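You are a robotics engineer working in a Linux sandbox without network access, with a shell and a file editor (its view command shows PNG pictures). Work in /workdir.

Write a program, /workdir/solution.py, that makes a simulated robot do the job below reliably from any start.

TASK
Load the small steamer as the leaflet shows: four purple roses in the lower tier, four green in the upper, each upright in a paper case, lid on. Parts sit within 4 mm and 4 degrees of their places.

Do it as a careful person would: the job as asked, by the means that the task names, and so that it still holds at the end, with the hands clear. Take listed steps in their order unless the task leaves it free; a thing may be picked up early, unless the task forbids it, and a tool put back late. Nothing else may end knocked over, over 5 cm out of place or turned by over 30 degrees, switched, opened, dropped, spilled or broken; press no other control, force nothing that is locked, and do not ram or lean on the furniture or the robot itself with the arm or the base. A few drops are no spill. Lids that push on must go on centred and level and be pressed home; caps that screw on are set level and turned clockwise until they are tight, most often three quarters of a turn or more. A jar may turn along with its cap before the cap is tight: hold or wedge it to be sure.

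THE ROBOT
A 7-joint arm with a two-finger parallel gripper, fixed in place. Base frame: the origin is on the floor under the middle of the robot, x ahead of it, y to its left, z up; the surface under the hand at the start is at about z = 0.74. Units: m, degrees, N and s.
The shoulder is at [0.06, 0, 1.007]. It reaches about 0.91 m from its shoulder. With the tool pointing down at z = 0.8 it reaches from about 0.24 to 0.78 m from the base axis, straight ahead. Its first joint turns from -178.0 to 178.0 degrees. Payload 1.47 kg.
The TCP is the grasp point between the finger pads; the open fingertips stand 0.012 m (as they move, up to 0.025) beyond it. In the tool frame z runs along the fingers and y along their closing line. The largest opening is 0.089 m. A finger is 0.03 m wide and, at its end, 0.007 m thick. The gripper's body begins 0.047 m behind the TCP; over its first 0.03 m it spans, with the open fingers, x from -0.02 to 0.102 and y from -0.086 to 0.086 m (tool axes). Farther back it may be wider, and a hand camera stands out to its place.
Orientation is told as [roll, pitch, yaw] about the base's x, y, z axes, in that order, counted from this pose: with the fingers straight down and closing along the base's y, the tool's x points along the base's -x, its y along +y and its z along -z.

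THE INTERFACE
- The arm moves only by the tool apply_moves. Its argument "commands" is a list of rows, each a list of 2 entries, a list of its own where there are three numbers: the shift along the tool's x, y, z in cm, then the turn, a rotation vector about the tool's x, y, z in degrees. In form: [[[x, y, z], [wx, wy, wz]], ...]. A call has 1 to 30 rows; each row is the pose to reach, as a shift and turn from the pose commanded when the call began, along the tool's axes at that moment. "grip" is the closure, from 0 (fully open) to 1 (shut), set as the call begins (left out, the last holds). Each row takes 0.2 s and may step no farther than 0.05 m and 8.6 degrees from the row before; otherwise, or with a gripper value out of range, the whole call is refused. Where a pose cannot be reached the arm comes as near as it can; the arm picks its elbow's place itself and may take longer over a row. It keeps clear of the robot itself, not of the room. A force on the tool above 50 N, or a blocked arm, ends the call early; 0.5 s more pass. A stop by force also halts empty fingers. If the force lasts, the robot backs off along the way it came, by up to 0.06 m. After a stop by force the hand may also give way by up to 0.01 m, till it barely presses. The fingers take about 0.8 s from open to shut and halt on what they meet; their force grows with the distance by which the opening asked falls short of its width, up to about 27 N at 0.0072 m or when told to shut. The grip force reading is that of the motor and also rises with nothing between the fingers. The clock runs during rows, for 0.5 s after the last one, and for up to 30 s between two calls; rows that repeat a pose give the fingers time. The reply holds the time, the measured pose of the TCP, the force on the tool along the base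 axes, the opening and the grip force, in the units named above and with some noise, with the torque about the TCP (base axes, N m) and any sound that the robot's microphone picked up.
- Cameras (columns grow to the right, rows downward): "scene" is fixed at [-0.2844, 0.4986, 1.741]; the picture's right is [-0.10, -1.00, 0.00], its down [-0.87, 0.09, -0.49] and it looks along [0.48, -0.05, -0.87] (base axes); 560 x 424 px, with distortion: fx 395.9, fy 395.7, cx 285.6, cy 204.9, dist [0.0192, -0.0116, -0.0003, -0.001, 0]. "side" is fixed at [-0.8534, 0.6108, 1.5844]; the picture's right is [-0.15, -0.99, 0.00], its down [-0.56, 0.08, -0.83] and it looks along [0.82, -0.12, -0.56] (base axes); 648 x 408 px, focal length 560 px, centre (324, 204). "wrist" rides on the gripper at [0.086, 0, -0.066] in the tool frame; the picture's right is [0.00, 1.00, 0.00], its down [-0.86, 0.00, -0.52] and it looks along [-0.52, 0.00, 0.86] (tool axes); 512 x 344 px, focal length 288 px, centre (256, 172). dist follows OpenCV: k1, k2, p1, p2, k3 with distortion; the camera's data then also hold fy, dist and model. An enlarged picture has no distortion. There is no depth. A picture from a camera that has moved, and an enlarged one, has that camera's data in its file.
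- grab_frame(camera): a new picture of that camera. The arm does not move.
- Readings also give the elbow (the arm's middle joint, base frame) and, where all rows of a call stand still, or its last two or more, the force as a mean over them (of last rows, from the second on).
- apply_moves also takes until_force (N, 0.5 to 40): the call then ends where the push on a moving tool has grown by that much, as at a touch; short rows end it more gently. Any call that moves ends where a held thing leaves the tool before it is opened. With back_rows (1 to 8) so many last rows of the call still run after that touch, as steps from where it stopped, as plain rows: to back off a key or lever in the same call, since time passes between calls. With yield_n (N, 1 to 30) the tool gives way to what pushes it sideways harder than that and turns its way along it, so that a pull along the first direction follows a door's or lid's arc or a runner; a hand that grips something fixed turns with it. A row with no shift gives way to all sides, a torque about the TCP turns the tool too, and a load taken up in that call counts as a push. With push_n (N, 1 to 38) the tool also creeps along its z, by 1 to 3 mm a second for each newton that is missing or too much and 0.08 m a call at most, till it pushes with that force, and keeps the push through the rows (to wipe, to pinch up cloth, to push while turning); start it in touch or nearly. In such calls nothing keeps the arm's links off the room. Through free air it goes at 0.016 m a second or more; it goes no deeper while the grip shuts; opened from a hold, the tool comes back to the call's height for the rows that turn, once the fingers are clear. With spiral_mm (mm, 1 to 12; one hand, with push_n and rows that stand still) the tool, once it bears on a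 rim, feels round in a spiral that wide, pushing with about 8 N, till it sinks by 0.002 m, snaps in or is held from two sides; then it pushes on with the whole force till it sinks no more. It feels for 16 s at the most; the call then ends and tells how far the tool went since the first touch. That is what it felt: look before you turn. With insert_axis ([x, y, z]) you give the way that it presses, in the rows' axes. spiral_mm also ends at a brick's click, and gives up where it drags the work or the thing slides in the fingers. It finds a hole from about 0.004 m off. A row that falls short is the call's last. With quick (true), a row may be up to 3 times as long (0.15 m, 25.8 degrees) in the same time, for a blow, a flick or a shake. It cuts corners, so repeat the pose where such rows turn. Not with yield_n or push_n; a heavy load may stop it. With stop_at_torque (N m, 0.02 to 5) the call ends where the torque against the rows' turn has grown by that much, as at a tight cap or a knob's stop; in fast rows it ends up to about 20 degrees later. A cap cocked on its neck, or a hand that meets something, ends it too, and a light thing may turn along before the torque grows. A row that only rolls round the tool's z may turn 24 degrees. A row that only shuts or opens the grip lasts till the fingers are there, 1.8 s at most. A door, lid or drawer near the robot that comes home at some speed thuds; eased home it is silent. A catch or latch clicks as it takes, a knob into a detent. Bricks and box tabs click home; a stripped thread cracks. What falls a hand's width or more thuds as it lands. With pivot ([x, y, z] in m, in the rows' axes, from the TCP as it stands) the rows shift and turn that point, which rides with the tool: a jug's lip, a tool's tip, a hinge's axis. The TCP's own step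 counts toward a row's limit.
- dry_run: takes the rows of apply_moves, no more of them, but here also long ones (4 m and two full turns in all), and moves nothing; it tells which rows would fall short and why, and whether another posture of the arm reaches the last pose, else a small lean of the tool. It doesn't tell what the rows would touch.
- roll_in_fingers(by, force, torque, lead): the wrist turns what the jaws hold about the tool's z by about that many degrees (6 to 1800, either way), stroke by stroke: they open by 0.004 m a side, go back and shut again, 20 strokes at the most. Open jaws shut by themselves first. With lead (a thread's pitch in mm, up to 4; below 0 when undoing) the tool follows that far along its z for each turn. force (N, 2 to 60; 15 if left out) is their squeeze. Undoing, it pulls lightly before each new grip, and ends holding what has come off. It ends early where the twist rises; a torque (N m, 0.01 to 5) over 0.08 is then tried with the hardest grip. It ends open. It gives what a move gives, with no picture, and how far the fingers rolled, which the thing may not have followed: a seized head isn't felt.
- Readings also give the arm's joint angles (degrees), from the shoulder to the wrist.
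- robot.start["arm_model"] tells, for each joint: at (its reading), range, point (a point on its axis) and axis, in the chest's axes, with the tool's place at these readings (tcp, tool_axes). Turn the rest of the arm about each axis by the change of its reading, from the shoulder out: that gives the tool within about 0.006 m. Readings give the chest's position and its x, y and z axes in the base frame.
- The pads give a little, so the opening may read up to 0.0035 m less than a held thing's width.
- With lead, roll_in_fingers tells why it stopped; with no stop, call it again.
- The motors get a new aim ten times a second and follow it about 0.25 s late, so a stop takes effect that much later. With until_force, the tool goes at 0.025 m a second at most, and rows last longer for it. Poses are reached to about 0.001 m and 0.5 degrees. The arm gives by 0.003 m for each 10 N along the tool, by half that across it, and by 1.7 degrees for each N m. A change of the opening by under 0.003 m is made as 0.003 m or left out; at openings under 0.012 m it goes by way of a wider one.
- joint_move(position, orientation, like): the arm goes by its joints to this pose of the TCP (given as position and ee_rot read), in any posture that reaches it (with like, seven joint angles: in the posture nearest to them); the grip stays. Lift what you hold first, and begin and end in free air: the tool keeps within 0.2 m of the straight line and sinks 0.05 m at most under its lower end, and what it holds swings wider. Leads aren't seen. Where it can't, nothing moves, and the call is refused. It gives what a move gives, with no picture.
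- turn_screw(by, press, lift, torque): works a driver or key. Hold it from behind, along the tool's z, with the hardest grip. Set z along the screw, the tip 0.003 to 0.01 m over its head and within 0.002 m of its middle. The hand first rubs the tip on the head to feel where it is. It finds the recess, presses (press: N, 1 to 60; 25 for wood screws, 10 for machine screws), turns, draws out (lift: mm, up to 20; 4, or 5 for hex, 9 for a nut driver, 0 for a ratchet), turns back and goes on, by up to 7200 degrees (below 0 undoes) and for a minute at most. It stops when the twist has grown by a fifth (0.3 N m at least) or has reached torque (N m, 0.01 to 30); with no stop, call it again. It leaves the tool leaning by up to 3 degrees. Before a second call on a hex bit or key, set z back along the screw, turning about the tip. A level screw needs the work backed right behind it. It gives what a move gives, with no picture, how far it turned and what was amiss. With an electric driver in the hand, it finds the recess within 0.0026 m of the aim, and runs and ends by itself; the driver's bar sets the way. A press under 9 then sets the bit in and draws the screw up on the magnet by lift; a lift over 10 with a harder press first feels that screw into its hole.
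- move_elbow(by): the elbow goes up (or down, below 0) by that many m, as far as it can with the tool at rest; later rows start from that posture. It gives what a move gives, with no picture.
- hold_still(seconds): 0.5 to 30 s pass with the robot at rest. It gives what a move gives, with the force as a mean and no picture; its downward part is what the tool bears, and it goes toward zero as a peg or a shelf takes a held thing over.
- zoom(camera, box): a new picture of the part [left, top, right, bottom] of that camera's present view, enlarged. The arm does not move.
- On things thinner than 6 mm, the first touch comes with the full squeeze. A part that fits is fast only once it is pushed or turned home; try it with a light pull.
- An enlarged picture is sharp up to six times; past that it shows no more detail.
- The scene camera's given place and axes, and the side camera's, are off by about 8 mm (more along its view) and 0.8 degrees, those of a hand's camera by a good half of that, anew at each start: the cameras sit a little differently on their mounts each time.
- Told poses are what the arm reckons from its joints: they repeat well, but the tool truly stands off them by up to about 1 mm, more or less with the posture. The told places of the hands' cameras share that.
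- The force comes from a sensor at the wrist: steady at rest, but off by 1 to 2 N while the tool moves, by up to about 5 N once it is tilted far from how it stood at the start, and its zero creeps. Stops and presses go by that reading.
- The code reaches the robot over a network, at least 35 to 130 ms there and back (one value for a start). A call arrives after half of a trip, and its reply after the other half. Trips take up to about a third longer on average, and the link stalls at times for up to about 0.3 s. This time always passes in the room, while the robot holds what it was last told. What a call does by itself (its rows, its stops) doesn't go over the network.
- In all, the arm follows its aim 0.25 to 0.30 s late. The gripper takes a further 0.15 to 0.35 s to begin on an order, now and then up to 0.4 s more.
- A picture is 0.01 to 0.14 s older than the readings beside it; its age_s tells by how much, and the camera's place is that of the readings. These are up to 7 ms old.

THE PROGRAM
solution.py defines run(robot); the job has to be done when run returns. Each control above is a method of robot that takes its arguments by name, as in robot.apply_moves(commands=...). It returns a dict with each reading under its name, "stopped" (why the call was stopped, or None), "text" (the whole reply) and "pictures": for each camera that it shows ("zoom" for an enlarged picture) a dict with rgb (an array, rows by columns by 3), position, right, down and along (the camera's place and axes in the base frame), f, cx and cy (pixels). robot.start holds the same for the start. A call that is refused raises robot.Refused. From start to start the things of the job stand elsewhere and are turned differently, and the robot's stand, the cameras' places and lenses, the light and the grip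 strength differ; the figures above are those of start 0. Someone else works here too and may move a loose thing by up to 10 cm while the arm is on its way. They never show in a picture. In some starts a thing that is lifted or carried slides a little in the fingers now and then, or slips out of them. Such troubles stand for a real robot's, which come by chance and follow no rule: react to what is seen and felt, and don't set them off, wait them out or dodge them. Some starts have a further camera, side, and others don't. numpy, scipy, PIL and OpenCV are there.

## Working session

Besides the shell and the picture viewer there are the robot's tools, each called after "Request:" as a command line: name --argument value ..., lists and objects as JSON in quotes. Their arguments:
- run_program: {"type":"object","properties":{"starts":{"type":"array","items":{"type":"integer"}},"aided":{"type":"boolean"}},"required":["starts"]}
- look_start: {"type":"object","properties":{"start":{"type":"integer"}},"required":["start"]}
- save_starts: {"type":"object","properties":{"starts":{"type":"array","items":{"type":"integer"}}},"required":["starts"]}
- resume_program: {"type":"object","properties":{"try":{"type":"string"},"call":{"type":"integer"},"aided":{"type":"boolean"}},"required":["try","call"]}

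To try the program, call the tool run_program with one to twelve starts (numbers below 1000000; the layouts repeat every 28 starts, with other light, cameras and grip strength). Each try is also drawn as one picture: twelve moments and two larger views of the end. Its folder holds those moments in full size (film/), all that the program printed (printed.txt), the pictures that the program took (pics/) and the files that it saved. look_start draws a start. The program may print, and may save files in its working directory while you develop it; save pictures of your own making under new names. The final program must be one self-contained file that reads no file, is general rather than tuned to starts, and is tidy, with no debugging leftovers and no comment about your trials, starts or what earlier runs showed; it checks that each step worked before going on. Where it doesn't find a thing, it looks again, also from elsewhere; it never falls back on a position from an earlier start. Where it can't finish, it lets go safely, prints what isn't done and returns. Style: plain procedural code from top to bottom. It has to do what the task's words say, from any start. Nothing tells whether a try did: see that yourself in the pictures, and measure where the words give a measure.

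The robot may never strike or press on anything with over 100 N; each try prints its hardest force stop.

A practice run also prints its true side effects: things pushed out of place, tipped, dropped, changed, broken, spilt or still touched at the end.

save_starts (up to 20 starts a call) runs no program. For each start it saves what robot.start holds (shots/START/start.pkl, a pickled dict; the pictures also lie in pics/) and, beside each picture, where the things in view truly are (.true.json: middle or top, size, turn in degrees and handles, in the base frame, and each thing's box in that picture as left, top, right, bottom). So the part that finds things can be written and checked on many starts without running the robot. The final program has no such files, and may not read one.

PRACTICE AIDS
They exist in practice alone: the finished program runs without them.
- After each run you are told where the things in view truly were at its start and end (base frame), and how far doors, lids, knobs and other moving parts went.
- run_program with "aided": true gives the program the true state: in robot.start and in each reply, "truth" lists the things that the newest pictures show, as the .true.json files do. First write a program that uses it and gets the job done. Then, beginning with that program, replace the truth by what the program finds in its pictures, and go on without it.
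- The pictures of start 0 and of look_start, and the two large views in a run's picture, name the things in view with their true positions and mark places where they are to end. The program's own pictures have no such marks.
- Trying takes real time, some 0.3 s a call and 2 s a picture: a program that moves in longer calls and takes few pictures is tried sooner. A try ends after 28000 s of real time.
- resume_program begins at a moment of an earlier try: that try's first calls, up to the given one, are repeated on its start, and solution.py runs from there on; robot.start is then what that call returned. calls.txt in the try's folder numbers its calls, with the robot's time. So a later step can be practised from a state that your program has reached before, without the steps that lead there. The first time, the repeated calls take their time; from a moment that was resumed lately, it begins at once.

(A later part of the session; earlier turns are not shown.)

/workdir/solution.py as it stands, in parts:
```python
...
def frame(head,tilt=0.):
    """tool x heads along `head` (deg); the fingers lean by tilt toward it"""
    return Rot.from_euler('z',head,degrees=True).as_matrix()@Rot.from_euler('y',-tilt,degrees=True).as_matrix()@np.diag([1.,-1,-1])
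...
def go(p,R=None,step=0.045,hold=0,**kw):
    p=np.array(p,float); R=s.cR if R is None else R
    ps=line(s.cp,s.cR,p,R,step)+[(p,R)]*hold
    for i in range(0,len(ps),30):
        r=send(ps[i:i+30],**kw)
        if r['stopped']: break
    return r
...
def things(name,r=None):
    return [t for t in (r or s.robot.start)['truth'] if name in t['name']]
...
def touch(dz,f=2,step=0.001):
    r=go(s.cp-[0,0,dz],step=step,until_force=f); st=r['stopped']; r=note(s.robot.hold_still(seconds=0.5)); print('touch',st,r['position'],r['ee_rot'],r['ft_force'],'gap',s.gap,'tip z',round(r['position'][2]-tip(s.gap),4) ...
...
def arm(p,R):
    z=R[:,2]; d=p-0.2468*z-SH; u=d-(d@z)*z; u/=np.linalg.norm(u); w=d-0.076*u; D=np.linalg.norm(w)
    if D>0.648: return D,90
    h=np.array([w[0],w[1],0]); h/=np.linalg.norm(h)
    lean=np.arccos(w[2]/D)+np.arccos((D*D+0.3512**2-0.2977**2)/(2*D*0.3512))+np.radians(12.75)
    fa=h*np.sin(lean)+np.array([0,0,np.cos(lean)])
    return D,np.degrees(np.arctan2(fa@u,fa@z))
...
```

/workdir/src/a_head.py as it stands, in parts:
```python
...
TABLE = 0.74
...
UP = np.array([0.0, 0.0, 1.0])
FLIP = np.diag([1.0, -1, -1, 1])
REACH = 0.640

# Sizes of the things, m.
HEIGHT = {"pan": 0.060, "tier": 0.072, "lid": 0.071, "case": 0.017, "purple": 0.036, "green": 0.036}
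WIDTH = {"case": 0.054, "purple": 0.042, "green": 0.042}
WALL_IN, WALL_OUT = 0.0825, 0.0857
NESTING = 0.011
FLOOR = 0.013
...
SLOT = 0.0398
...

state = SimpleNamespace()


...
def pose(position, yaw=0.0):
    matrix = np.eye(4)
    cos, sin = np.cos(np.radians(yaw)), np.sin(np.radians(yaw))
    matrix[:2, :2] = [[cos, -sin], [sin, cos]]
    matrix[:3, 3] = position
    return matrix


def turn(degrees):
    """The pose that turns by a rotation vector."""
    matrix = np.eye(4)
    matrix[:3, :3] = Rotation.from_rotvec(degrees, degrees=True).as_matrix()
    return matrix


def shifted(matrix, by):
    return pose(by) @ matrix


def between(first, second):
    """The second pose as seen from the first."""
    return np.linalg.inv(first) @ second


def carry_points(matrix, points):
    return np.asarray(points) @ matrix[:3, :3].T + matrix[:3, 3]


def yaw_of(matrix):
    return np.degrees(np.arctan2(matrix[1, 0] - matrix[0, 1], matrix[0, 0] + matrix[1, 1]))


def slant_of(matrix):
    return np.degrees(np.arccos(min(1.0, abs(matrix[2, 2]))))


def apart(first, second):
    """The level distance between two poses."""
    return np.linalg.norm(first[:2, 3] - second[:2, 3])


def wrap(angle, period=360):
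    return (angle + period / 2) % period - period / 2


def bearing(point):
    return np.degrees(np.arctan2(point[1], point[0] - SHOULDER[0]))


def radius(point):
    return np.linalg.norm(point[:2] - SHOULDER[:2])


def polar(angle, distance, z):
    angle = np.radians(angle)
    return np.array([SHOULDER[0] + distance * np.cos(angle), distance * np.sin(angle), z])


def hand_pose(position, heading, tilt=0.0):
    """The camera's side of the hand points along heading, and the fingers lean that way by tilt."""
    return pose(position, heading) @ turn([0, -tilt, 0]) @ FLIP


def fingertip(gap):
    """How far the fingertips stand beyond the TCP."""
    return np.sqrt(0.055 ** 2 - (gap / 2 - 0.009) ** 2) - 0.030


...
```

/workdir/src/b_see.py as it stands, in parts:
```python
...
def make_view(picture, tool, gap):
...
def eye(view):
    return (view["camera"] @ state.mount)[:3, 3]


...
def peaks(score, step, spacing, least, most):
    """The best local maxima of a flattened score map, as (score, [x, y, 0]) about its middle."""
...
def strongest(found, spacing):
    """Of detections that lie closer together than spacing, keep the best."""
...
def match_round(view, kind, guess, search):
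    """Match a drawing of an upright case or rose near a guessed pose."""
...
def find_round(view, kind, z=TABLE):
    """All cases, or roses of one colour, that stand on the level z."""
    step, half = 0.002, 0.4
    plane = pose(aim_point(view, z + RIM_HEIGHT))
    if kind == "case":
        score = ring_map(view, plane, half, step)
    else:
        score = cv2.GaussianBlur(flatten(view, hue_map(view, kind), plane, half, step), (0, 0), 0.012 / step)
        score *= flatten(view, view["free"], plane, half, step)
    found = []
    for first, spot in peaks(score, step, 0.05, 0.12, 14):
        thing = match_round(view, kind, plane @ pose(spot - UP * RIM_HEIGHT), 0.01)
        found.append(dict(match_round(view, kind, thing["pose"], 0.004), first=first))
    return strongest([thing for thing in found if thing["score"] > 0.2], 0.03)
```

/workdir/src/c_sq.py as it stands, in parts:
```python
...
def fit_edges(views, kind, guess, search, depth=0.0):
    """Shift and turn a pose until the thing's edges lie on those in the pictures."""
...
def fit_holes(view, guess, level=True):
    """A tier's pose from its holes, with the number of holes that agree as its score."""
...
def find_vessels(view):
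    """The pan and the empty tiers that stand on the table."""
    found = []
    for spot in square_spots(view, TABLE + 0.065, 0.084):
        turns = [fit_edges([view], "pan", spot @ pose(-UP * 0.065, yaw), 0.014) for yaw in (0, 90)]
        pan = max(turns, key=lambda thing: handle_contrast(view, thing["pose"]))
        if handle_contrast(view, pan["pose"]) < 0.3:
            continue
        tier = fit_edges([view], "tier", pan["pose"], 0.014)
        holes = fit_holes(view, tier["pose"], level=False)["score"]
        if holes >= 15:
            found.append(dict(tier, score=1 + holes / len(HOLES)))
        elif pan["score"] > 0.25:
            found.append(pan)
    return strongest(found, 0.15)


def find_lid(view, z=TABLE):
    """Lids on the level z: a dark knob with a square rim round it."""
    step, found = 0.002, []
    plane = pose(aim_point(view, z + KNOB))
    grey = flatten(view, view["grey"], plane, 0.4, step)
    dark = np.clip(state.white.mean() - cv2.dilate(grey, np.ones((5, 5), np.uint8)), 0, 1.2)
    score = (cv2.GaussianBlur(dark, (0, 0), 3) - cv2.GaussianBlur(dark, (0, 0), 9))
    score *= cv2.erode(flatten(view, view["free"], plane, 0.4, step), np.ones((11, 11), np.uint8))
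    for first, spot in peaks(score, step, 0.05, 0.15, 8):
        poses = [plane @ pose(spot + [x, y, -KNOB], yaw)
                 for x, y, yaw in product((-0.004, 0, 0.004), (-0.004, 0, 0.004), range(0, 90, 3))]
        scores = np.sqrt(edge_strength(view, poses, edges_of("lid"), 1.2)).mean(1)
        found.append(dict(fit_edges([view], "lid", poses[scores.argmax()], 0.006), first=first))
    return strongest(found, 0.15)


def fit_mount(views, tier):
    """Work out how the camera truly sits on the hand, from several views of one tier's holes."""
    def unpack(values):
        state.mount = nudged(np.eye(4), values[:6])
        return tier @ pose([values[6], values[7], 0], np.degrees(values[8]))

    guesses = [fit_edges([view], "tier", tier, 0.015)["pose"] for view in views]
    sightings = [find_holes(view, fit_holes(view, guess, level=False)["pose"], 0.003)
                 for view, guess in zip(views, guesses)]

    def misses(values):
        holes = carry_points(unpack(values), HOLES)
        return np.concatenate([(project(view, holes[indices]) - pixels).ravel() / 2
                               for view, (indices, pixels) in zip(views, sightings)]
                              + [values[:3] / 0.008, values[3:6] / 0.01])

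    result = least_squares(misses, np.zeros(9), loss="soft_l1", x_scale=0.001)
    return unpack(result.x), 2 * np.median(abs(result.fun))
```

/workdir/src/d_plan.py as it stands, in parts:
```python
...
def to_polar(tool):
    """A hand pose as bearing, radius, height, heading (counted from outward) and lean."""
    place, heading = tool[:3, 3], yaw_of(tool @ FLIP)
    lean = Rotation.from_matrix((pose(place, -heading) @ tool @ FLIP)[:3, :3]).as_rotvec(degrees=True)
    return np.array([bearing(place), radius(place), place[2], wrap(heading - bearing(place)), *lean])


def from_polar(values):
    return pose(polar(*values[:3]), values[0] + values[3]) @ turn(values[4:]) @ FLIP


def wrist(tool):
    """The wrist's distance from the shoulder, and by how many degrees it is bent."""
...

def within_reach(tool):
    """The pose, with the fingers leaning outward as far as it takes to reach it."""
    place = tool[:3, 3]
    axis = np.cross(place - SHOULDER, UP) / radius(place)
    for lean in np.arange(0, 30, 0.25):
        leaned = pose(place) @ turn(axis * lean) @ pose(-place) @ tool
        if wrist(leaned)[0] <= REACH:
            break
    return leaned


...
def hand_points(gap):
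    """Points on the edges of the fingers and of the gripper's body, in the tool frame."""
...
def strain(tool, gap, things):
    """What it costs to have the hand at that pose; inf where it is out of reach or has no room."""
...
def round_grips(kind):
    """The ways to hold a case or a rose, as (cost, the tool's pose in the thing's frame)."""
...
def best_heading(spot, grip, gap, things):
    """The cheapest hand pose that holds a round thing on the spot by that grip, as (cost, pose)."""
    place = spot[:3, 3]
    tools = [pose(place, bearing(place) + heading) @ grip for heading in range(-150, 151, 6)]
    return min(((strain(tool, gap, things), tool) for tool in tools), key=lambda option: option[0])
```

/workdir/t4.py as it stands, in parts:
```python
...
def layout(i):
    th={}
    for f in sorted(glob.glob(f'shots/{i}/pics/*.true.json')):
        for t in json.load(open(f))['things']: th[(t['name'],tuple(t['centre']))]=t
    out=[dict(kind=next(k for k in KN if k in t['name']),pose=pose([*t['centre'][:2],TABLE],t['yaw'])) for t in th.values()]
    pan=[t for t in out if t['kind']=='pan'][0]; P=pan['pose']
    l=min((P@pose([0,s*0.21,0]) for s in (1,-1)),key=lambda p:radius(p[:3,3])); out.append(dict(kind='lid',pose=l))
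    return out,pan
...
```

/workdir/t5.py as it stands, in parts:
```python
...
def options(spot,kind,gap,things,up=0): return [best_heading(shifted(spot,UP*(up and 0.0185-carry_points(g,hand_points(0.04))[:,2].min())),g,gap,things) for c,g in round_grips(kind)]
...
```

```bash
cd /workdir; cat > src/e_move.py <<'E'


# ---------------------------------------------------------------- moving

def note(reply):
    state.tool = pose(reply["position"])
    state.tool[:3, :3] = Rotation.from_euler("xyz", reply["ee_rot"], degrees=True).as_matrix() * [-1, 1, -1]
    state.gap, state.squeeze, state.joints = reply["finger_gap"], reply["grip_force"], reply["joint angles"]
    return reply["stopped"]


def step_between(first, second):
    """The shift (m) and the turn (degrees) from one pose to another, in the first one's axes."""
    step = between(first, second)
    return step[:3, 3], Rotation.from_matrix(step[:3, :3]).as_rotvec(degrees=True)


def miss(target):
    """How far the tool is from a pose, in m and in degrees."""
    return [np.linalg.norm(part) for part in step_between(state.tool, target)]


def send(poses, gap=None, **options):
    """Run rows counted from the measured pose, which takes out any steady lag of the arm."""
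    if gap is not None:
        options["grip"] = float(np.clip(1 - gap / OPEN, 0, 1))
    steps = [step_between(state.tool, target) for target in poses]
    rows = [[(100 * shift).tolist(), twist.tolist()] for shift, twist in steps]
    return note(state.robot.apply_moves(commands=rows, **options))


def set_gap(gap):
    send([state.tool], gap)


def glide(start, end, **options):
    """Go between two polar poses, easing in and out. Gives the reason if the arm stopped early."""
    def along(share):
        return within_reach(from_polar(start + (end - start) * share))

    marks = [along(share) for share in np.linspace(0, 1, 9)]
    length, angle = 8 * np.linalg.norm([step_between(*pair) for pair in zip(marks, marks[1:])], axis=2).max(0)
    gain = 0.005 if state.held else 0.012
    count = int(max(1.6 * length / 0.046, 1.6 * angle / 8, np.sqrt(5 * length / gain))) + 1
    if count > 29:
        middle = (start + end) / 2
        return glide(start, middle, **options) or glide(middle, end, **options)
    shares = (1 - np.cos(np.linspace(0, np.pi, count + 1)[1:])) / 2
    return send([along(share) for share in [*shares, 1]], **options)


def move(target, **options):
    """Go straight to a pose. With until_force, tells whether the hand touched something on the way."""
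    for _ in range(4):
        stopped = glide(to_polar(state.tool), to_polar(target), **options)
        distance, angle = miss(within_reach(target))
        if not stopped and distance < 0.006 and angle < 3:
            return False
        if stopped and "left the tool" in stopped:
            check_hold()
        elif stopped and "as was asked" in stopped:
            return True
        elif stopped:
            raise Trouble("the arm was " + stopped)
    raise Trouble("the arm does not get to its goal")


def settle(target):
    """Go to a pose as exactly as the arm can."""
    for _ in range(3):
        distance, angle = miss(within_reach(target))
        if distance > 0.0007 or angle > 0.5:
            move(target)


def lower(target, force=4.0):
    """Go down to a pose, feeling for contact. Gives the height that was left at a touch."""
    if move(shifted(target, UP * 0.003), until_force=force) or move(target, until_force=force):
        return state.tool[2, 3] - target[2, 3]
    return 0.0


def raised(tool, level):
    """The pose, lifted so that the hand and what it holds are no lower than a level."""
    points = hand_points(round(state.gap, 2))
    if state.held:
        points = np.vstack([points, carry_points(state.held["grasp"], outline_of(state.held["kind"]))])
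    lifted = tool
    for _ in range(2):
        lifted = shifted(lifted, UP * max(0, level - carry_points(within_reach(lifted), points)[:, 2].min()))
    return lifted


def safe_level():
    return max([TABLE + HEIGHT["tier"]] + [part["pose"][2, 3] + HEIGHT[part["kind"]] for part in state.stack]) + 0.025


def rise():
    above = raised(state.tool, safe_level())
    if miss(above)[0] > 0.004:
        move(above)


def travel(target, gap=None):
    """Go up, across and down to a pose; the fingers take the given opening on the way across."""
    rise()
    above = raised(target, safe_level())
    move(above, gap=gap)
    if above[2, 3] > target[2, 3] + 0.001:
        move(target)


def take_posture():
    """Go high above the table and bring the arm into its plain posture, camera outward."""
    move(raised(state.tool, 1.06))
    angle = bearing(state.tool[:3, 3])
    note(state.robot.joint_move(position=polar(angle, 0.48, 1.08).tolist(), orientation=[0, 0, float(wrap(angle + 180))],
                                like=[float(angle), 0, 0, 100, 0, 80, 0]))


# ---------------------------------------------------------------- looking

def look():
    picture = state.robot.grab_frame(camera="wrist")["pictures"]["wrist"]
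    return make_view(picture, state.tool, state.gap)


def look_at(point, heading=0, distance=0.27, tilt=31):
    """Aim the camera at a point, leaning the hand as the arm's reach demands, and take a picture."""
    for lean in range(tilt, -10, -3):
        tool = hand_pose(point, bearing(point) + heading, lean) @ pose(-distance * CAMERA_AXIS - CAMERA_PLACE)
        tool = within_reach(tool, point)
        if wrist(tool)[1] > 25:
            break
    travel(raised(tool, safe_level()), OPEN)
    return look()


def covers(big, thing):
    """Whether a thing's middle is within the outline of the pan, a tier or the lid."""
    return abs(between(big["pose"], thing["pose"])[:2, 3]).max() < 0.095


def take_stock(view, kinds):
    """Enter the things of these kinds that the picture shows on the table."""
    found = find_vessels(view) if {"pan", "tier"} & set(kinds) else []
    found += find_lid(view) if "lid" in kinds else []
    found += [thing for kind in WIDTH if kind in kinds for thing in find_round(view, kind)]
    for thing in found:
        big = thing["kind"] not in WIDTH
        rivals = [other for other in state.things if (other["kind"] not in WIDTH) == big
                  and apart(thing["pose"], other["pose"]) < (0.15 if big else 0.035)]
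        hidden = any(covers(other, thing) for other in state.stack + state.things
                     if other["kind"] not in WIDTH and not any(other is rival for rival in rivals))
        if not hidden and not (big and any(rival["score"] > thing["score"] for rival in rivals)):
            forget(*rivals, *(other for other in state.things if big and covers(thing, other)))
            state.things.append(thing)
            state.seen.append(thing["pose"])


def forget(*things):
    state.things = [other for other in state.things if not any(other is thing for thing in things)]


def known(kind):
    return [thing for thing in state.things if thing["kind"] == kind]


def search(wanted):
    """Look over the table, from each thing seen on to its neighbours, until so many of each kind are known."""
    def complete():
        return all(len(known(kind)) >= count for kind, count in wanted.items())

    angle = bearing(state.tool[:3, 3])
    for offset in (0, 0.5):
        stops = [(angle + 24 * (k + offset), 0.70, 0.64, 31) for k in range(-6, 7)]
        stops += [(angle + 36 * (k + offset), 0.42, 0.47, 12) for k in range(-4, 5)]
        while stops and not complete():
            nearby = [stop for stop in stops if not state.seen
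                      or min(apart(pose(polar(*stop[:2], 0)), seen) for seen in state.seen) < 0.2]
            if not nearby:
                break
            stop = min(nearby, key=lambda stop: apart(pose(polar(stop[0], stop[1] - 0.2 * (not state.seen), 0)), state.tool))
            stops.remove(stop)
            travel(hand_pose(polar(stop[0], stop[2], 1.08 - 0.06 * offset), stop[0], stop[3]), OPEN)
            view = look()
            state.shades.append(view["colour"][view["grey"] > np.median(view["grey"])][::50])
            state.white = np.median(np.concatenate(state.shades), 0)
            take_stock(view, [kind for kind in HEIGHT if kind in WIDTH or kind in wanted])
    return complete()


def locate(kind):
    """The nearest thing of that kind on the table, searched for if none is known."""
    if not search({kind: 1}):
        raise Trouble("no " + NAMES[kind] + " is to be seen")
    return min(known(kind), key=lambda thing: radius(thing["pose"][:3, 3]))


def measure(thing):
    """Find the exact pose of the pan, a tier or the lid from two close views."""
    kind, middle = thing["kind"], thing["pose"][:3, 3] + UP * 0.03
    views = [look_at(middle, heading, tilt=25) for heading in (-45, 45)]
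    found = [other for other in (find_lid if kind == "lid" else find_vessels)(views[-1])
             if other["kind"] == kind and apart(other["pose"], thing["pose"]) < 0.04]
    if not found:
        forget(thing)
        raise Trouble("the " + kind + " is not where it was")
    thing["pose"] = fit_edges(views, kind, found[0]["pose"], 0.008)["pose"]


def calibrate():
    tier = locate("tier")
    measure(tier)
    middle = tier["pose"][:3, 3] + UP * FLOOR
    views = [look_at(middle, *place) for place in ((90, 0.22, 10), (0, 0.34, 31), (0, 0.2, 10), (-90, 0.22, 10))]
    state.mount, error = fit_mount(views, tier["pose"])
    state.things = []
    if error > 1:
        state.mount = np.eye(4)
        raise Trouble("the camera's pictures do not agree")
E
cat > src/f_job.py <<'E'


# ---------------------------------------------------------------- handling

def others(thing=None):
    return [other for other in state.things + state.stack + state.inside if other is not thing]


def held_pose():
    return state.tool @ state.held["grasp"]


def check_hold(view=None):
    """Make sure that the thing taken up is still between the fingers."""
    if not state.held:
        return
    kind = state.held["kind"]
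    if kind in ("purple", "green"):
        holding = match_round(view or look(), kind, held_pose(), 0.012)["score"] > 0.6
    else:
        holding = state.gap > {"case": 0.0525, "tier": 0.0012, "lid": 0.015}[kind]
    if not holding:
        state.held = None
        raise Trouble("the " + NAMES[kind] + " is not in the hand")


def grasp(thing, tool, grip):
    """Go down round a thing and close the fingers on it."""
    settle(shifted(tool, UP * (state.tool[2, 3] - tool[2, 3])))
    if lower(tool) > 0.002:
        forget(thing)
        raise Trouble("something is in the way of the fingers")
    set_gap(CLOSED[thing["kind"]])
    state.held = {"kind": thing["kind"], "grasp": np.linalg.inv(grip), "from": thing["pose"]}
    state.inside = [other for other in state.inside if other is not thing]
    forget(thing)


def release():
    set_gap(LOOSE[state.held["kind"]])
    state.held = None
    rise()


def put_down(spot):
    """Set what is held on a free spot of the table."""
    kind = state.held["kind"]
    tool = spot @ np.linalg.inv(state.held["grasp"])
    travel(shifted(tool, UP * 0.04))
    lower(tool)
    release()
    state.things.append({"kind": kind, "pose": spot, "score": 0.0})


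# ---------------------------------------------------------------- tiers and lid

def square_grips(kind):
    """The ways to hold a tier (by a plain wall) or the lid (by its knob), as (cost, tool in its frame)."""
    if kind == "lid":
        return [((tilt / 25) ** 2, hand_pose(UP * 0.052, heading, tilt) @ pose([0, 0, -fingertip(0.03)]))
                for heading, tilt in product(range(0, 360, 15), (0, 8, 15, 22))]
    wall = (WALL_IN + WALL_OUT) / 2
    return [((tilt / 25) ** 2, hand_pose([0, side * wall, HEIGHT[kind] - 0.005], heading, tilt))
            for side, heading, tilt in product((1, -1), (0, 180), (0, 8, 15, 22, 30))]


def plan_square(thing, seat):
    """The best grip, the hand's pose for taking the thing, and the seat as the thing is to be turned."""
    kind, plans = thing["kind"], []
    for cost, grip in square_grips(kind):
        place = (thing["pose"] @ grip)[:3, 3]
        tool = within_reach(thing["pose"] @ grip) if kind == "lid" else leaned_on_wall(thing["pose"], grip)
        cost += (step_between(thing["pose"] @ grip, tool)[1] ** 2).sum() / 50 + strain(tool, LOOSE[kind], others(thing))
        for yaw in range(0, 360, 90 if kind == "lid" else 180):
            turned = seat @ pose([0, 0, 0], yaw)
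            plans.append((cost + strain(turned @ grip, LOOSE[kind], []), grip, tool, turned))
    cost, *plan = min(plans, key=lambda plan: plan[0])
    if cost == np.inf:
        raise Trouble("there is no way to take the " + kind)
    return plan


def leaned_on_wall(tier, grip):
    """The pinch on a tier's wall, leaned across that wall as far as the arm's reach demands."""
    for lean in sorted(range(-25, 26), key=abs):
        tool = tier @ pose(grip[:3, 3]) @ turn([lean, 0, 0]) @ pose(-grip[:3, 3]) @ grip
        if wrist(tool)[0] < REACH - 0.005:
            break
    return tool


def take_square(thing, seat):
    """Pick up a tier or the lid. Gives the seat, turned as suits the grip."""
    kind = thing["kind"]
    grip, tool, seat = plan_square(thing, seat)
    travel(shifted(tool, UP * 0.055), LOOSE[kind])
    view = look()
    seen = fit_edges([view], kind, thing["pose"], 0.012)
    if seen["score"] < 0.2 or apart(seen["pose"], thing["pose"]) > 0.005:
        raise Trouble("the " + kind + " has moved")
    exact = fit_holes(view, seen["pose"])["pose"] if kind == "tier" else seen["pose"]
    grasp(thing, exact @ between(thing["pose"], tool), grip)
    move(shifted(state.tool, UP * 0.03))
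    check_hold()
    return seat


def seat_square(seat):
    """Carry the held tier or lid to its seat and set it in."""
    travel(shifted(seat, UP * 0.03) @ np.linalg.inv(state.held["grasp"]))
    view = look()
    check_hold()
    if state.held["kind"] == "tier":
        seen = fit_holes(view, held_pose(), level=False)
        if seen["score"] < 8:
            raise Trouble("the tier has shifted in the fingers")
        state.held["grasp"] = between(state.tool, seen["pose"])
    tool = seat @ np.linalg.inv(state.held["grasp"])
    settle(shifted(tool, UP * 0.016))
    if lower(shifted(tool, -UP * 0.001), 5) > 0.014:
        raise Trouble("something is in the way on the steamer")
    release()


def seat_on(part):
    return shifted(part["pose"], UP * (HEIGHT[part["kind"]] - NESTING))


def stack_tier():
    tier = locate("tier")
    if state.stack:
        inspect()
    else:
        pan = locate("pan")
        measure(pan)
    measure(tier)
    seat = take_square(tier, seat_on(state.stack[-1] if state.stack else pan))
    if not state.stack:
        forget(pan)
        state.stack.append(pan)
    seat_square(seat)
    seen = fit_holes(look_at(seat[:3, 3] + UP * FLOOR, distance=0.22), seat, level=False)
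    print("tier", seen["score"], between(seat, seen["pose"])[:3, 3] * 1000, slant_of(seen["pose"]))
    state.stack.append({"kind": "tier", "pose": pose([*seen["pose"][:2, 3], seat[2, 3]], yaw_of(seen["pose"]))})
    state.inside = []


def put_lid():
    lid = locate("lid")
    inspect()
    measure(lid)
    seat = take_square(lid, shifted(state.stack[-1]["pose"], UP * (HEIGHT["tier"] - 0.0115)))
    seat_square(seat)
    state.stack.append({"kind": "lid", "pose": seat})
    views = [look_at(seat[:3, 3] + UP * 0.02, heading, tilt=25) for heading in (-45, 45)]
    seen = fit_edges(views, "lid", seat, 0.008, 0.012)
    print("lid", seen["score"], between(seat, seen["pose"])[:3, 3] * 1000)


# ---------------------------------------------------------------- cases and roses

def inspect():
    """Look into the top tier: where it stands, and what stands in it."""
    tier = state.stack[-1]
    view = look_at(tier["pose"][:3, 3] + UP * FLOOR, distance=0.22)
    seen = fit_holes(view, tier["pose"])
    if seen["score"] < 8:
        raise Trouble("the tier is not where it was")
    tier["pose"] = seen["pose"]


def slots():
    """The four places in the top tier, the farthest first."""
    places = [state.stack[-1]["pose"] @ pose([x, y, FLOOR]) for x, y in product((SLOT, -SLOT), repeat=2)]
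    return sorted(places, key=lambda place: -radius(place[:3, 3]))


def release_spot(kind, spot, grip):
    """Where a thing is let go: a rose a little above its case, so that the fingers clear the rim."""
    lowest = carry_points(grip, hand_points(0.04))[:, 2].min()
    return spot if kind == "case" else shifted(spot, UP * (HEIGHT["case"] + 0.001 - lowest))


def plan_round(things, spot):
    """Which of the things to bring to the spot, and how: (thing, grip, taking pose, placing pose)."""
    kind = things[0]["kind"]
    around = [other for other in others() if apart(other["pose"], spot) > 0.02 or other["kind"] not in WIDTH]
    endings = []
    for cost, grip in round_grips(kind):
        effort, tool = best_heading(release_spot(kind, spot, grip), grip, LOOSE[kind], around)
        if effort < np.inf:
            endings.append((cost + effort, grip, tool))
    plans = []
    for thing, (cost, grip, placing) in product(things, endings):
        effort, taking = best_heading(thing["pose"], grip, WIDE[kind], others(thing))
        plans.append((cost + effort - 25 * radius(thing["pose"][:3, 3]), thing, grip, taking, placing))
    cost, *plan = min(plans, key=lambda plan: plan[0], default=[np.inf])
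    if cost == np.inf:
        raise Trouble("there is no way to take a " + NAMES[kind])
    return plan


def take_round(thing, grip, tool):
    kind = thing["kind"]
    travel(shifted(tool, UP * 0.045), WIDE[kind])
    seen = match_round(look(), kind, thing["pose"], 0.012)
    if seen["score"] < 0.3:
        forget(thing)
        take_stock(look_at(thing["pose"][:3, 3], distance=0.3), WIDTH)
        raise Trouble("the " + NAMES[kind] + " has moved")
    tool = shifted(tool, (seen["pose"] - thing["pose"])[:3, 3])
    thing["pose"] = seen["pose"]
    grasp(thing, tool, grip)
    view = look()
    move(shifted(state.tool, UP * 0.03))
    check_hold()


def set_round(tool):
    """Carry the held case or rose over the tier, aim by the tier's holes and set it down."""
    tier = state.stack[-1]
    travel(raised(tool, safe_level()))
    view = look()
    check_hold(view)
    seen = fit_holes(view, tier["pose"])
    if seen["score"] >= 8:
        tool = shifted(tool, (seen["pose"] @ between(tier["pose"], tool) - tool)[:3, 3])
    settle(raised(tool, safe_level() - 0.018))
    if lower(tool, 3) > 0.012:
        raise Trouble("something is in the way in the tier")
    release()


def fill(kind):
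    for index in range(4):
        spot = slots()[index]
        if any(other["kind"] == kind and apart(other["pose"], spot) < 0.02 for other in state.inside):
            continue
        locate(kind)
        thing, grip, taking, placing = plan_round(known(kind), spot)
        take_round(thing, grip, taking)
        set_round(placing)
        state.inside.append({"kind": kind, "pose": spot})
        inspect()


# ---------------------------------------------------------------- the job

def recover():
    """Put back what the hand holds and bring the arm into its plain posture."""
    if state.held:
        put_down(state.held["from"])
    rise()
    if abs(state.joints[2]) > 70 or abs(state.joints[4]) > 100:
        take_posture()


def persist(step, *arguments):
    """Carry out a step, starting it anew when something goes wrong."""
    for _ in range(7):
        try:
            recover()
            return step(*arguments)
        except Trouble as trouble:
            print("Trying again:", trouble)
    return step(*arguments)


def run(robot):
    vars(state).update(robot=robot, mount=np.eye(4), held=None, things=[], stack=[], inside=[], seen=[], shades=[])
    note(robot.start)
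    take_posture()
    persist(calibrate)
    search({"pan": 1, "tier": 2, "lid": 1, "case": 8, "purple": 4, "green": 4})
    for colour in ("purple", "green"):
        persist(stack_tier)
        persist(fill, "case")
        persist(fill, colour)
    persist(put_lid)
    take_posture()
E
python - <<'E'
s=open('src/a_head.py').read()
s=s.replace("REACH = 0.640\n","REACH = 0.640\nCAMERA_PLACE, CAMERA_AXIS = np.array([0.086, 0, -0.066]), np.array([-0.516, 0, 0.857])\n")
s=s.replace("state = SimpleNamespace()\n",'''# Openings of the fingers, m: going round a thing, holding it, and letting it go.
OPEN = 0.089
WIDE = {"case": 0.068, "purple": 0.054, "green": 0.054}
CLOSED = {"case": 0.0515, "purple": 0.038, "green": 0.038, "tier": 0.0, "lid": 0.0}
LOOSE = {"case": 0.059, "purple": 0.048, "green": 0.048, "tier": 0.02, "lid": 0.05}

NAMES = {"pan": "pan", "tier": "tier", "lid": "lid", "case": "paper case", "purple": "purple rose", "green": "green rose"}

state = SimpleNamespace()


class Trouble(Exception):
    """A step did not go as planned."""
''')
s+='''

def outline_of(kind):
    """The corners of a thing's foot, in its own frame."""
    half = WIDTH.get(kind, 0.174) / 2
    return np.array(list(product((half, -half), (half, -half), [0])))
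'''
open('src/a_head.py','w').write(s)
s=open('src/d_plan.py').read()
s=s.replace('''def within_reach(tool):
    """The pose, with the fingers leaning outward as far as it takes to reach it."""
    place = tool[:3, 3]
''','''def within_reach(tool, pivot=None):
    """The pose, leaned outward about a pivot (or the TCP) as far as it takes to reach it."""
    place = tool[:3, 3] if pivot is None else pivot
''').replace("np.arange(0, 30, 0.25)","np.arange(0, 50, 0.25)")
open('src/d_plan.py','w').write(s)
s=open('src/c_sq.py').read()
s=s.replace("    return unpack(result.x), 2 * np.median(abs(result.fun))","    unpack(result.x)\n    return state.mount, 2 * np.median(abs(result.fun))")
s=s.replace('''        found.append(dict(fit_edges([view], "lid", poses[scores.argmax()], 0.006), first=first))
    return strongest(found, 0.15)''','''        found.append(fit_edges([view], "lid", poses[scores.argmax()], 0.006))
    return strongest([lid for lid in found if lid["score"] > 0.26], 0.15)''').replace("for first, spot in peaks(score, step, 0.05, 0.15, 8)","for _, spot in peaks(score, step, 0.05, 0.15, 8)")
s=s.replace("if holes >= 15:","if holes >= 22:").replace('elif pan["score"] > 0.25:','elif holes < 10 and pan["score"] > 0.3:')
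open('src/c_sq.py','w').write(s)
s=open('src/b_see.py').read()
s=s.replace('''        found.append(dict(match_round(view, kind, thing["pose"], 0.004), first=first))
    return strongest([thing for thing in found if thing["score"] > 0.2], 0.03)''','''        thing = match_round(view, kind, thing["pose"], 0.004)
        if thing["score"] * first > 0.25 if kind == "case" else thing["score"] > 0.7:
            found.append(thing)
    return strongest(found, 0.03)''')
open('src/b_see.py','w').write(s)
E
cat > hook.py <<'E'


# ---- development only
import pickle as _pk, sys as _sys, time as _time
np.set_printoptions(precision=2, suppress=True, linewidth=200)
_log = []; _out = open('log.txt', 'w'); _dev = SimpleNamespace(clock=0, truth=None, t0=_time.time())
def _say(*a): print(f'[{_dev.clock:.0f}]', *a, file=_out, flush=True)
def _stack():
    f, n = _sys._getframe(2), []
    while f and f.f_code.co_name != 'run':
        if f.f_code.co_name[0] not in '_<' and f.f_code.co_name not in ('persist', 'glide', 'send'): n.append(f.f_code.co_name)
        f = f.f_back
    return '/'.join(n[::-1])
_note = note
def note(reply):
    _dev.clock = reply['clock']; _dev.reply = reply
    return _note(reply)
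_send = send
def send(poses, gap=None, **o):
    r = _send(poses, gap, **o)
    _say(_stack(), len(poses), 'p', to_polar(state.tool)[[0, 3]].round(), (to_polar(state.tool)[1:3] * 1000).round(), 'err', ((state.tool - poses[-1])[:3, 3] * 1000).round(1), round(miss(poses[-1])[1], 1), 'gap', state.gap, state.squeeze, 'F', _dev.reply['ft_force'], 'q', np.round(state.joints).astype(int), r or '', _dev.reply.get('sound', _dev.reply.get('sounds', '')))
    return r
def look():
    r = state.robot.grab_frame(camera="wrist"); p = r["pictures"]["wrist"]
    rec = dict(p, rgb=cv2.imencode('.png', np.asarray(p['rgb']))[1], tool=state.tool, gap=state.gap, truth=r.get('truth'), where=_stack(), clock=_dev.clock,
               state={k: v for k, v in vars(state).items() if k not in ('robot', 'shades')})
    _pk.dump(rec, open(f'view{len(_log):03d}.pkl', 'wb')); _say('VIEW', len(_log), rec['where']); _log.append(1)
    return make_view(p, state.tool, state.gap)
_print = print
def print(*a, **k):
    if 'file' not in k: _print(f'[{_dev.clock:.0f}]', *a, file=_out, flush=True); _print(f'[{_dev.clock:.0f}]', *a)
    else: _print(*a, **k)
_run = run
def run(robot):
    try: _run(robot)
    finally: print('end; real', round(_time.time() - _dev.t0), 'views', len(_log))
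E
cat > build.sh <<'E'
#!/bin/bash
cd /workdir; cat src/*.py > solution.py; [ "$1" = clean ] || cat hook.py >> solution.py; python -m py_compile solution.py; wc -l solution.py
E
chmod +x build.sh; ./build.sh; python -m pyflakes solution.py 2>&1 | head
cat > t6.py <<'E'
from t4 import *
for i in range(28):
    th,pan=layout(i); out=[]; state.things=th; state.stack=[]; state.inside=[]
    tiers=sorted([t for t in th if t['kind']=='tier'],key=lambda t:radius(t['pose'][:3,3]))
    for lvl,t in zip((0.049,0.110,0.17),tiers+[th[-1]]):
        seat=shifted(pan['pose'],UP*lvl)
        try:
            g,tool,s=plan_square(t,seat); out.append(f"r{radius(t['pose'][:3,3]):.2f} tilt {slant_of(g):.0f} lean {np.linalg.norm(step_between(t['pose']@g,tool)[1]):.0f} h {to_polar(tool)[3]:.0f}>{to_polar(s@g)[3]:.0f} |")
        except Trouble as e: out.append(str(e))
        t['pose']=seat
    print(i,*out)
E
python t6.py
```

```text
1104 solution.py
python3.13: No module named pyflakes
0 r0.66 tilt 0 lean 0 h -61>-100 | r0.70 tilt 0 lean 0 h 57>80 | r0.41 tilt 0 lean 0 h -13>-9 |
1 r0.65 tilt 0 lean 0 h 66>-82 | r0.81 tilt 22 lean 0 h -58>-80 | r0.41 tilt 0 lean 0 h 13>9 |
2 r0.70 tilt 0 lean 0 h 73>95 | r0.74 tilt 0 lean 0 h -62>-85 | r0.50 tilt 8 lean 0 h 6>4 |
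3 r0.70 tilt 0 lean 0 h -66>-103 | r0.75 tilt 0 lean 0 h 52>77 | r0.47 tilt 8 lean 0 h -2>4 |
4 r0.72 tilt 0 lean 0 h 64>88 | r0.84 tilt 22 lean 5 h -57>-92 | r0.48 tilt 8 lean 0 h -3>-2 |
5 r0.63 tilt 0 lean 0 h 74>97 | r0.76 tilt 8 lean 0 h 38>97 | r0.42 tilt 0 lean 0 h 9>6 |
6 r0.62 tilt 0 lean 0 h 63>-84 | r0.71 tilt 0 lean 0 h -43>-84 | r0.42 tilt 0 lean 0 h 8>5 |
7 r0.70 tilt 0 lean 0 h 68>100 | r0.78 tilt 0 lean 0 h -68>-80 | r0.48 tilt 8 lean 0 h -2>-6 |
8 r0.72 tilt 8 lean 0 h 7>88 | r0.74 tilt 0 lean 0 h 59>88 | r0.50 tilt 15 lean 0 h 43>43 |
9 r0.76 tilt 0 lean 0 h -56>-84 | r0.80 tilt 15 lean 0 h -33>-84 | r0.42 tilt 0 lean 0 h 8>5 |
10 r0.65 tilt 0 lean 0 h -65>-89 | r0.72 tilt 0 lean 0 h 45>-89 | r0.35 tilt 0 lean 0 h 1>1 |
11 r0.68 tilt 0 lean 0 h -62>4 | r0.79 tilt 15 lean 0 h -30>4 | r0.66 tilt 0 lean 0 h 15>-3 |
12 r0.67 tilt 0 lean 0 h -49>-81 | r0.72 tilt 8 lean 0 h 42>-83 | r0.40 tilt 0 lean 0 h 12>8 |
13 r0.62 tilt 0 lean 0 h -61>79 | r0.63 tilt 0 lean 0 h 55>76 | r0.39 tilt 0 lean 0 h -19>-12 |
14 r0.66 tilt 0 lean 0 h -21>-86 | r0.73 tilt 0 lean 0 h 86>94 | r0.40 tilt 0 lean 0 h 5>3 |
15 r0.72 tilt 0 lean 0 h -65>-77 | r0.78 tilt 15 lean 0 h -20>-77 | r0.45 tilt 0 lean 0 h 17>11 |
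16 r0.63 tilt 8 lean 0 h -73>81 | r0.71 tilt 0 lean 0 h 35>81 | r0.42 tilt 0 lean 0 h -12>-8 |
17 r0.72 tilt 0 lean 0 h 64>91 | r0.78 tilt 8 lean 0 h -50>-89 | r0.48 tilt 8 lean 0 h 2>1 |
18 r0.67 tilt 0 lean 0 h -64>12 | r0.74 tilt 0 lean 0 h 63>-3 | r0.66 tilt 0 lean 0 h -14>5 |
19 r0.65 tilt 0 lean 0 h 55>101 | r0.81 tilt 15 lean 3 h -76>-79 | r0.43 tilt 0 lean 0 h 15>10 |
20 r0.60 tilt 0 lean 0 h -74>82 | r0.67 tilt 0 lean 0 h -22>84 | r0.38 tilt 0 lean 0 h -10>-7 |
21 r0.72 tilt 0 lean 0 h 28>-82 | r0.72 tilt 0 lean 0 h 74>-82 | r0.39 tilt 0 lean 0 h 15>9 |
22 r0.64 tilt 0 lean 0 h 64>-8 | r0.67 tilt 0 lean 0 h -42>8 | r0.61 tilt 0 lean 0 h -5>15 |
23 r0.60 tilt 0 lean 0 h -71>79 | r0.66 tilt 0 lean 0 h 59>79 | r0.40 tilt 0 lean 0 h -14>-9 |
24 r0.67 tilt 0 lean 0 h 99>77 | r0.81 tilt 22 lean 0 h 30>77 | r0.44 tilt 0 lean 0 h -17>-11 |
25 r0.68 tilt 0 lean 0 h 74>94 | r0.83 tilt 22 lean 2 h -54>-86 | r0.43 tilt 0 lean 0 h 5>3 |
26 r0.72 tilt 0 lean 0 h -53>-83 | r0.77 tilt 0 lean 0 h 65>97 | r0.46 tilt 8 lean 0 h -6>-9 |
27 r0.60 tilt 0 lean 0 h 56>-3 | r0.65 tilt 0 lean 0 h -52>14 | r0.59 tilt 0 lean 0 h -15>5 |
```

Request:
run_program --starts '[3,8,22]' --aided true

```text
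start 3: the program crashed; ended at 114 s after 54 calls; force stops 0; side effects: none; picture: runs/021_start3/film.png
truly, at the start (base frame, m): small steamer pan middle [0.733, 0.076, 0.77], turned -95.0 degrees; small steamer tier middle [0.728, 0.337, 0.776], turned -97.0 degrees; paper case middle [0.575, 0.231, 0.748], turned -22.0 degrees; purple dough rose middle [0.43, -0.108, 0.758], turned -103.0 degrees; paper case middle [0.453, 0.577, 0.748], turned 17.0 degrees; purple dough rose middle [0.565, -0.115, 0.758], turned -10.0 degrees; paper case middle [0.62, 0.647, 0.748], turned 85.0 degrees; purple dough rose middle [0.49, -0.453, 0.758], turned -96.0 degrees; paper case middle [0.579, 0.366, 0.748], turned 111.0 degrees; purple dough rose middle [0.443, -0.233, 0.758], turned 64.0 degrees; small steamer tier middle [0.715, -0.24, 0.776], turned -89.0 degrees; paper case middle [0.485, 0.209, 0.748], turned 85.0 degrees; green dough rose middle [0.546, -0.231, 0.758], turned -73.0 degrees; paper case middle [0.449, 0.302, 0.748], turned 57.0 degrees; green dough rose middle [0.515, -0.314, 0.758], turned 47.0 degrees; paper case middle [0.453, 0.395, 0.748], turned -70.0 degrees
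truly, at the end (base frame, m): small steamer pan middle [0.733, 0.076, 0.77], turned -95.0 degrees; small steamer tier middle [0.728, 0.337, 0.776], turned -97.0 degrees; paper case middle [0.575, 0.231, 0.748], turned -22.0 degrees; purple dough rose middle [0.43, -0.108, 0.758], turned -103.0 degrees; paper case middle [0.453, 0.577, 0.748], turned 17.0 degrees; purple dough rose middle [0.565, -0.115, 0.758], turned -10.0 degrees; paper case middle [0.62, 0.647, 0.748], turned 85.0 degrees; purple dough rose middle [0.49, -0.453, 0.758], turned -96.0 degrees; paper case middle [0.579, 0.366, 0.748], turned 111.0 degrees; purple dough rose middle [0.443, -0.233, 0.758], turned 64.0 degrees; small steamer tier middle [0.715, -0.24, 0.776], turned -89.0 degrees; paper case middle [0.485, 0.209, 0.748], turned 85.0 degrees; green dough rose middle [0.546, -0.231, 0.758], turned -73.0 degrees; paper case middle [0.449, 0.302, 0.748], turned 57.0 degrees; green dough rose middle [0.515, -0.314, 0.758], turned 47.0 degrees; paper case middle [0.453, 0.395, 0.748], turned -70.0 degrees
[17] Trying again: the tier is not where it was
[30] Trying again: the tier is not where it was
[42] Trying again: the tier is not where it was
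[55] Trying again: the tier is not where it was
[68] Trying again: the tier is not where it was
[80] Trying again: the tier is not where it was
[101] Trying again: the tier is not where it was
[114] end; real 131 views 25
Traceback (most recent call last):
  File "solution.py", line 1103, in run
    try: _run(robot)
         ~~~~^^^^^^^
  File "solution.py", line 1061, in run
    persist(calibrate)
    ~~~~~~~^^^^^^^^^^^
  File "solution.py", line 1054, in persist
    return step(*arguments)
  File "solution.py", line 781, in calibrate
    measure(tier)
    ~~~~~~~^^^^^^
  File "solution.py", line 775, in measure
    raise Trouble("the " + kind + " is not where it was")
<run_path>.Trouble: the tier is not where it was

start 8: the program crashed; ended at 312 s after 132 calls; force stops 0; side effects: none; picture: runs/021_start8/film.png
truly, at the start (base frame, m): small steamer pan middle [0.555, 0.513, 0.77], turned 134.0 degrees; small steamer tier middle [0.347, 0.678, 0.776], turned -51.0 degrees; paper case middle [0.284, 0.457, 0.748], turned -90.0 degrees; purple dough rose middle [0.622, 0.136, 0.758], turned -2.0 degrees; paper case middle [0.187, 0.492, 0.748], turned -42.0 degrees; purple dough rose middle [0.518, 0.216, 0.758], turned 68.0 degrees; paper case middle [0.16, 0.577, 0.748], turned -27.0 degrees; purple dough rose middle [0.516, 0.112, 0.758], turned 107.0 degrees; paper case middle [0.183, 0.811, 0.748], turned -120.0 degrees; purple dough rose middle [0.741, -0.046, 0.758], turned 42.0 degrees; small steamer tier middle [0.704, 0.324, 0.776], turned 40.0 degrees; paper case middle [0.239, 0.361, 0.748], turned 58.0 degrees; green dough rose middle [0.422, 0.157, 0.758], turned 130.0 degrees; paper case middle [0.067, 0.702,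 0.748], turned 124.0 degrees; green dough rose middle [0.705, 0.114, 0.758], turned 71.0 degrees; paper case middle [0.052, 0.57, 0.748], turned -131.0 degrees
truly, at the end (base frame, m): small steamer pan middle [0.555, 0.513, 0.77], turned 134.0 degrees; small steamer tier middle [0.347, 0.678, 0.776], turned -51.0 degrees; paper case middle [0.284, 0.457, 0.748], turned -90.0 degrees; purple dough rose middle [0.622, 0.136, 0.758], turned -2.0 degrees; paper case middle [0.187, 0.492, 0.748], turned -42.0 degrees; purple dough rose middle [0.518, 0.216, 0.758], turned 68.0 degrees; paper case middle [0.16, 0.577, 0.748], turned -27.0 degrees; purple dough rose middle [0.516, 0.112, 0.758], turned 107.0 degrees; paper case middle [0.183, 0.811, 0.748], turned -120.0 degrees; purple dough rose middle [0.741, -0.046, 0.758], turned 42.0 degrees; small steamer tier middle [0.704, 0.324, 0.776], turned 40.0 degrees; paper case middle [0.239, 0.361, 0.748], turned 58.0 degrees; green dough rose middle [0.422, 0.157, 0.758], turned 130.0 degrees; paper case middle [0.067, 0.702, 0.748], turned 124.0 degrees; green dough rose middle [0.705, 0.114, 0.758], turned 71.0 degrees; paper case middle [0.052, 0.57, 0.748], turned -131.0 degrees
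[31] Trying again: the tier is not where it was
[61] Trying again: the camera's pictures do not agree
[150] Trying again: the tier is not where it was
[170] Trying again: the tier is not where it was
[194] Trying again: the tier is not where it was
[218] Trying again: the tier is not where it was
[241] Trying again: the tier is not where it was
[265] Trying again: the tier is not where it was
[288] Trying again: the tier is not where it was
[312] end; real 347 views 65
Traceback (most recent call last):
  File "solution.py", line 1103, in run
    try: _run(robot)
         ~~~~^^^^^^^
  File "solution.py", line 1064, in run
    persist(stack_tier)
    ~~~~~~~^^^^^^^^^^^^
  File "solution.py", line 1054, in persist
    return step(*arguments)
  File "solution.py", line 924, in stack_tier
    measure(tier)
    ~~~~~~~^^^^^^
  File "solution.py", line 775, in measure
    raise Trouble("the " + kind + " is not where it was")
<run_path>.Trouble: the tier is not where it was

start 22: the program crashed; ended at 652 s after 318 calls; force stops 0; side effects: none; picture: runs/021_start22/film.png
truly, at the start (base frame, m): small steamer pan middle [0.628, -0.071, 0.77], turned 173.0 degrees; small steamer tier middle [0.609, 0.323, 0.776], turned -82.0 degrees; paper case middle [0.46, 0.11, 0.748], turned -105.0 degrees; purple dough rose middle [0.484, -0.213, 0.758], turned -100.0 degrees; paper case middle [0.405, 0.458, 0.748], turned -36.0 degrees; purple dough rose middle [0.474, -0.325, 0.758], turned -16.0 degrees; paper case middle [0.545, 0.079, 0.748], turned -8.0 degrees; purple dough rose middle [0.54, -0.623, 0.758], turned 89.0 degrees; paper case middle [0.437, 0.323, 0.748], turned -2.0 degrees; purple dough rose middle [0.422, -0.494, 0.758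], turned -14.0 degrees; small steamer tier middle [0.639, -0.328, 0.776], turned -77.0 degrees; paper case middle [0.348, 0.051, 0.748], turned -92.0 degrees; green dough rose middle [0.387, -0.236, 0.758], turned 81.0 degrees; paper case middle [0.362, 0.158, 0.748], turned -91.0 degrees; green dough rose middle [0.321, -0.326, 0.758], turned 68.0 degrees; paper case middle [0.464, 0.249, 0.748], turned -179.0 degrees
truly, at the end (base frame, m): small steamer pan middle [0.628, -0.071, 0.77], turned 173.0 degrees; small steamer tier middle [0.629, -0.072, 0.825], turned 173.0 degrees; paper case middle [0.673, -0.04, 0.873], turned -4.0 degrees; purple dough rose middle [0.585, -0.106, 0.825], turned 28.0 degrees; paper case middle [0.671, -0.036, 0.812], turned -3.0 degrees; purple dough rose middle [0.596, -0.027, 0.825], turned -8.0 degrees; paper case middle [0.663, -0.115, 0.873], turned -16.0 degrees; paper case middle [0.662, -0.116, 0.812], turned -30.0 degrees; purple dough rose middle [0.663, -0.118, 0.825], turned 22.0 degrees; small steamer tier middle [0.629, -0.073, 0.886], turned -7.0 degrees; paper case middle [0.598, -0.031, 0.873], turned 107.0 degrees; green dough rose middle [0.387, -0.236, 0.758], turned 81.0 degrees; paper case middle [0.364, 0.146, 0.748], turned -95.0 degrees; green dough rose middle [0.321, -0.326, 0.758], turned 68.0 degrees; paper case middle [0.597, -0.029, 0.812], turned -10.0 degrees; paper case middle [0.586, -0.106, 0.812], turned 80.0 degrees
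[117] tier 33 [ 0.79 -1.11  0.68] 0.046807814343772555
[503] tier 41 [-0.97  0.41  0.64] 0.41194308799957857
[594] Trying again: the paper case is not in the hand
[646] Trying again: there is no way to take a paper case
[652] Trying again: there is no way to take a paper case
[652] Trying again: there is no way to take a paper case
[652] Trying again: there is no way to take a paper case
[652] Trying again: there is no way to take a paper case
[652] Trying again: there is no way to take a paper case
[652] end; real 831 views 77
Traceback (most recent call last):
  File "solution.py", line 1103, in run
    try: _run(robot)
         ~~~~^^^^^^^
  File "solution.py", line 1065, in run
    persist(fill, "case")
    ~~~~~~~^^^^^^^^^^^^^^
  File "solution.py", line 1054, in persist
    return step(*arguments)
  File "solution.py", line 1028, in fill
    thing, grip, taking, placing = plan_round(known(kind), spot)
                                   ~~~~~~~~~~^^^^^^^^^^^^^^^^^^^
  File "solution.py", line 987, in plan_round
    raise Trouble("there is no way to take a " + NAMES[kind])
<run_path>.Trouble: there is no way to take a paper case
```

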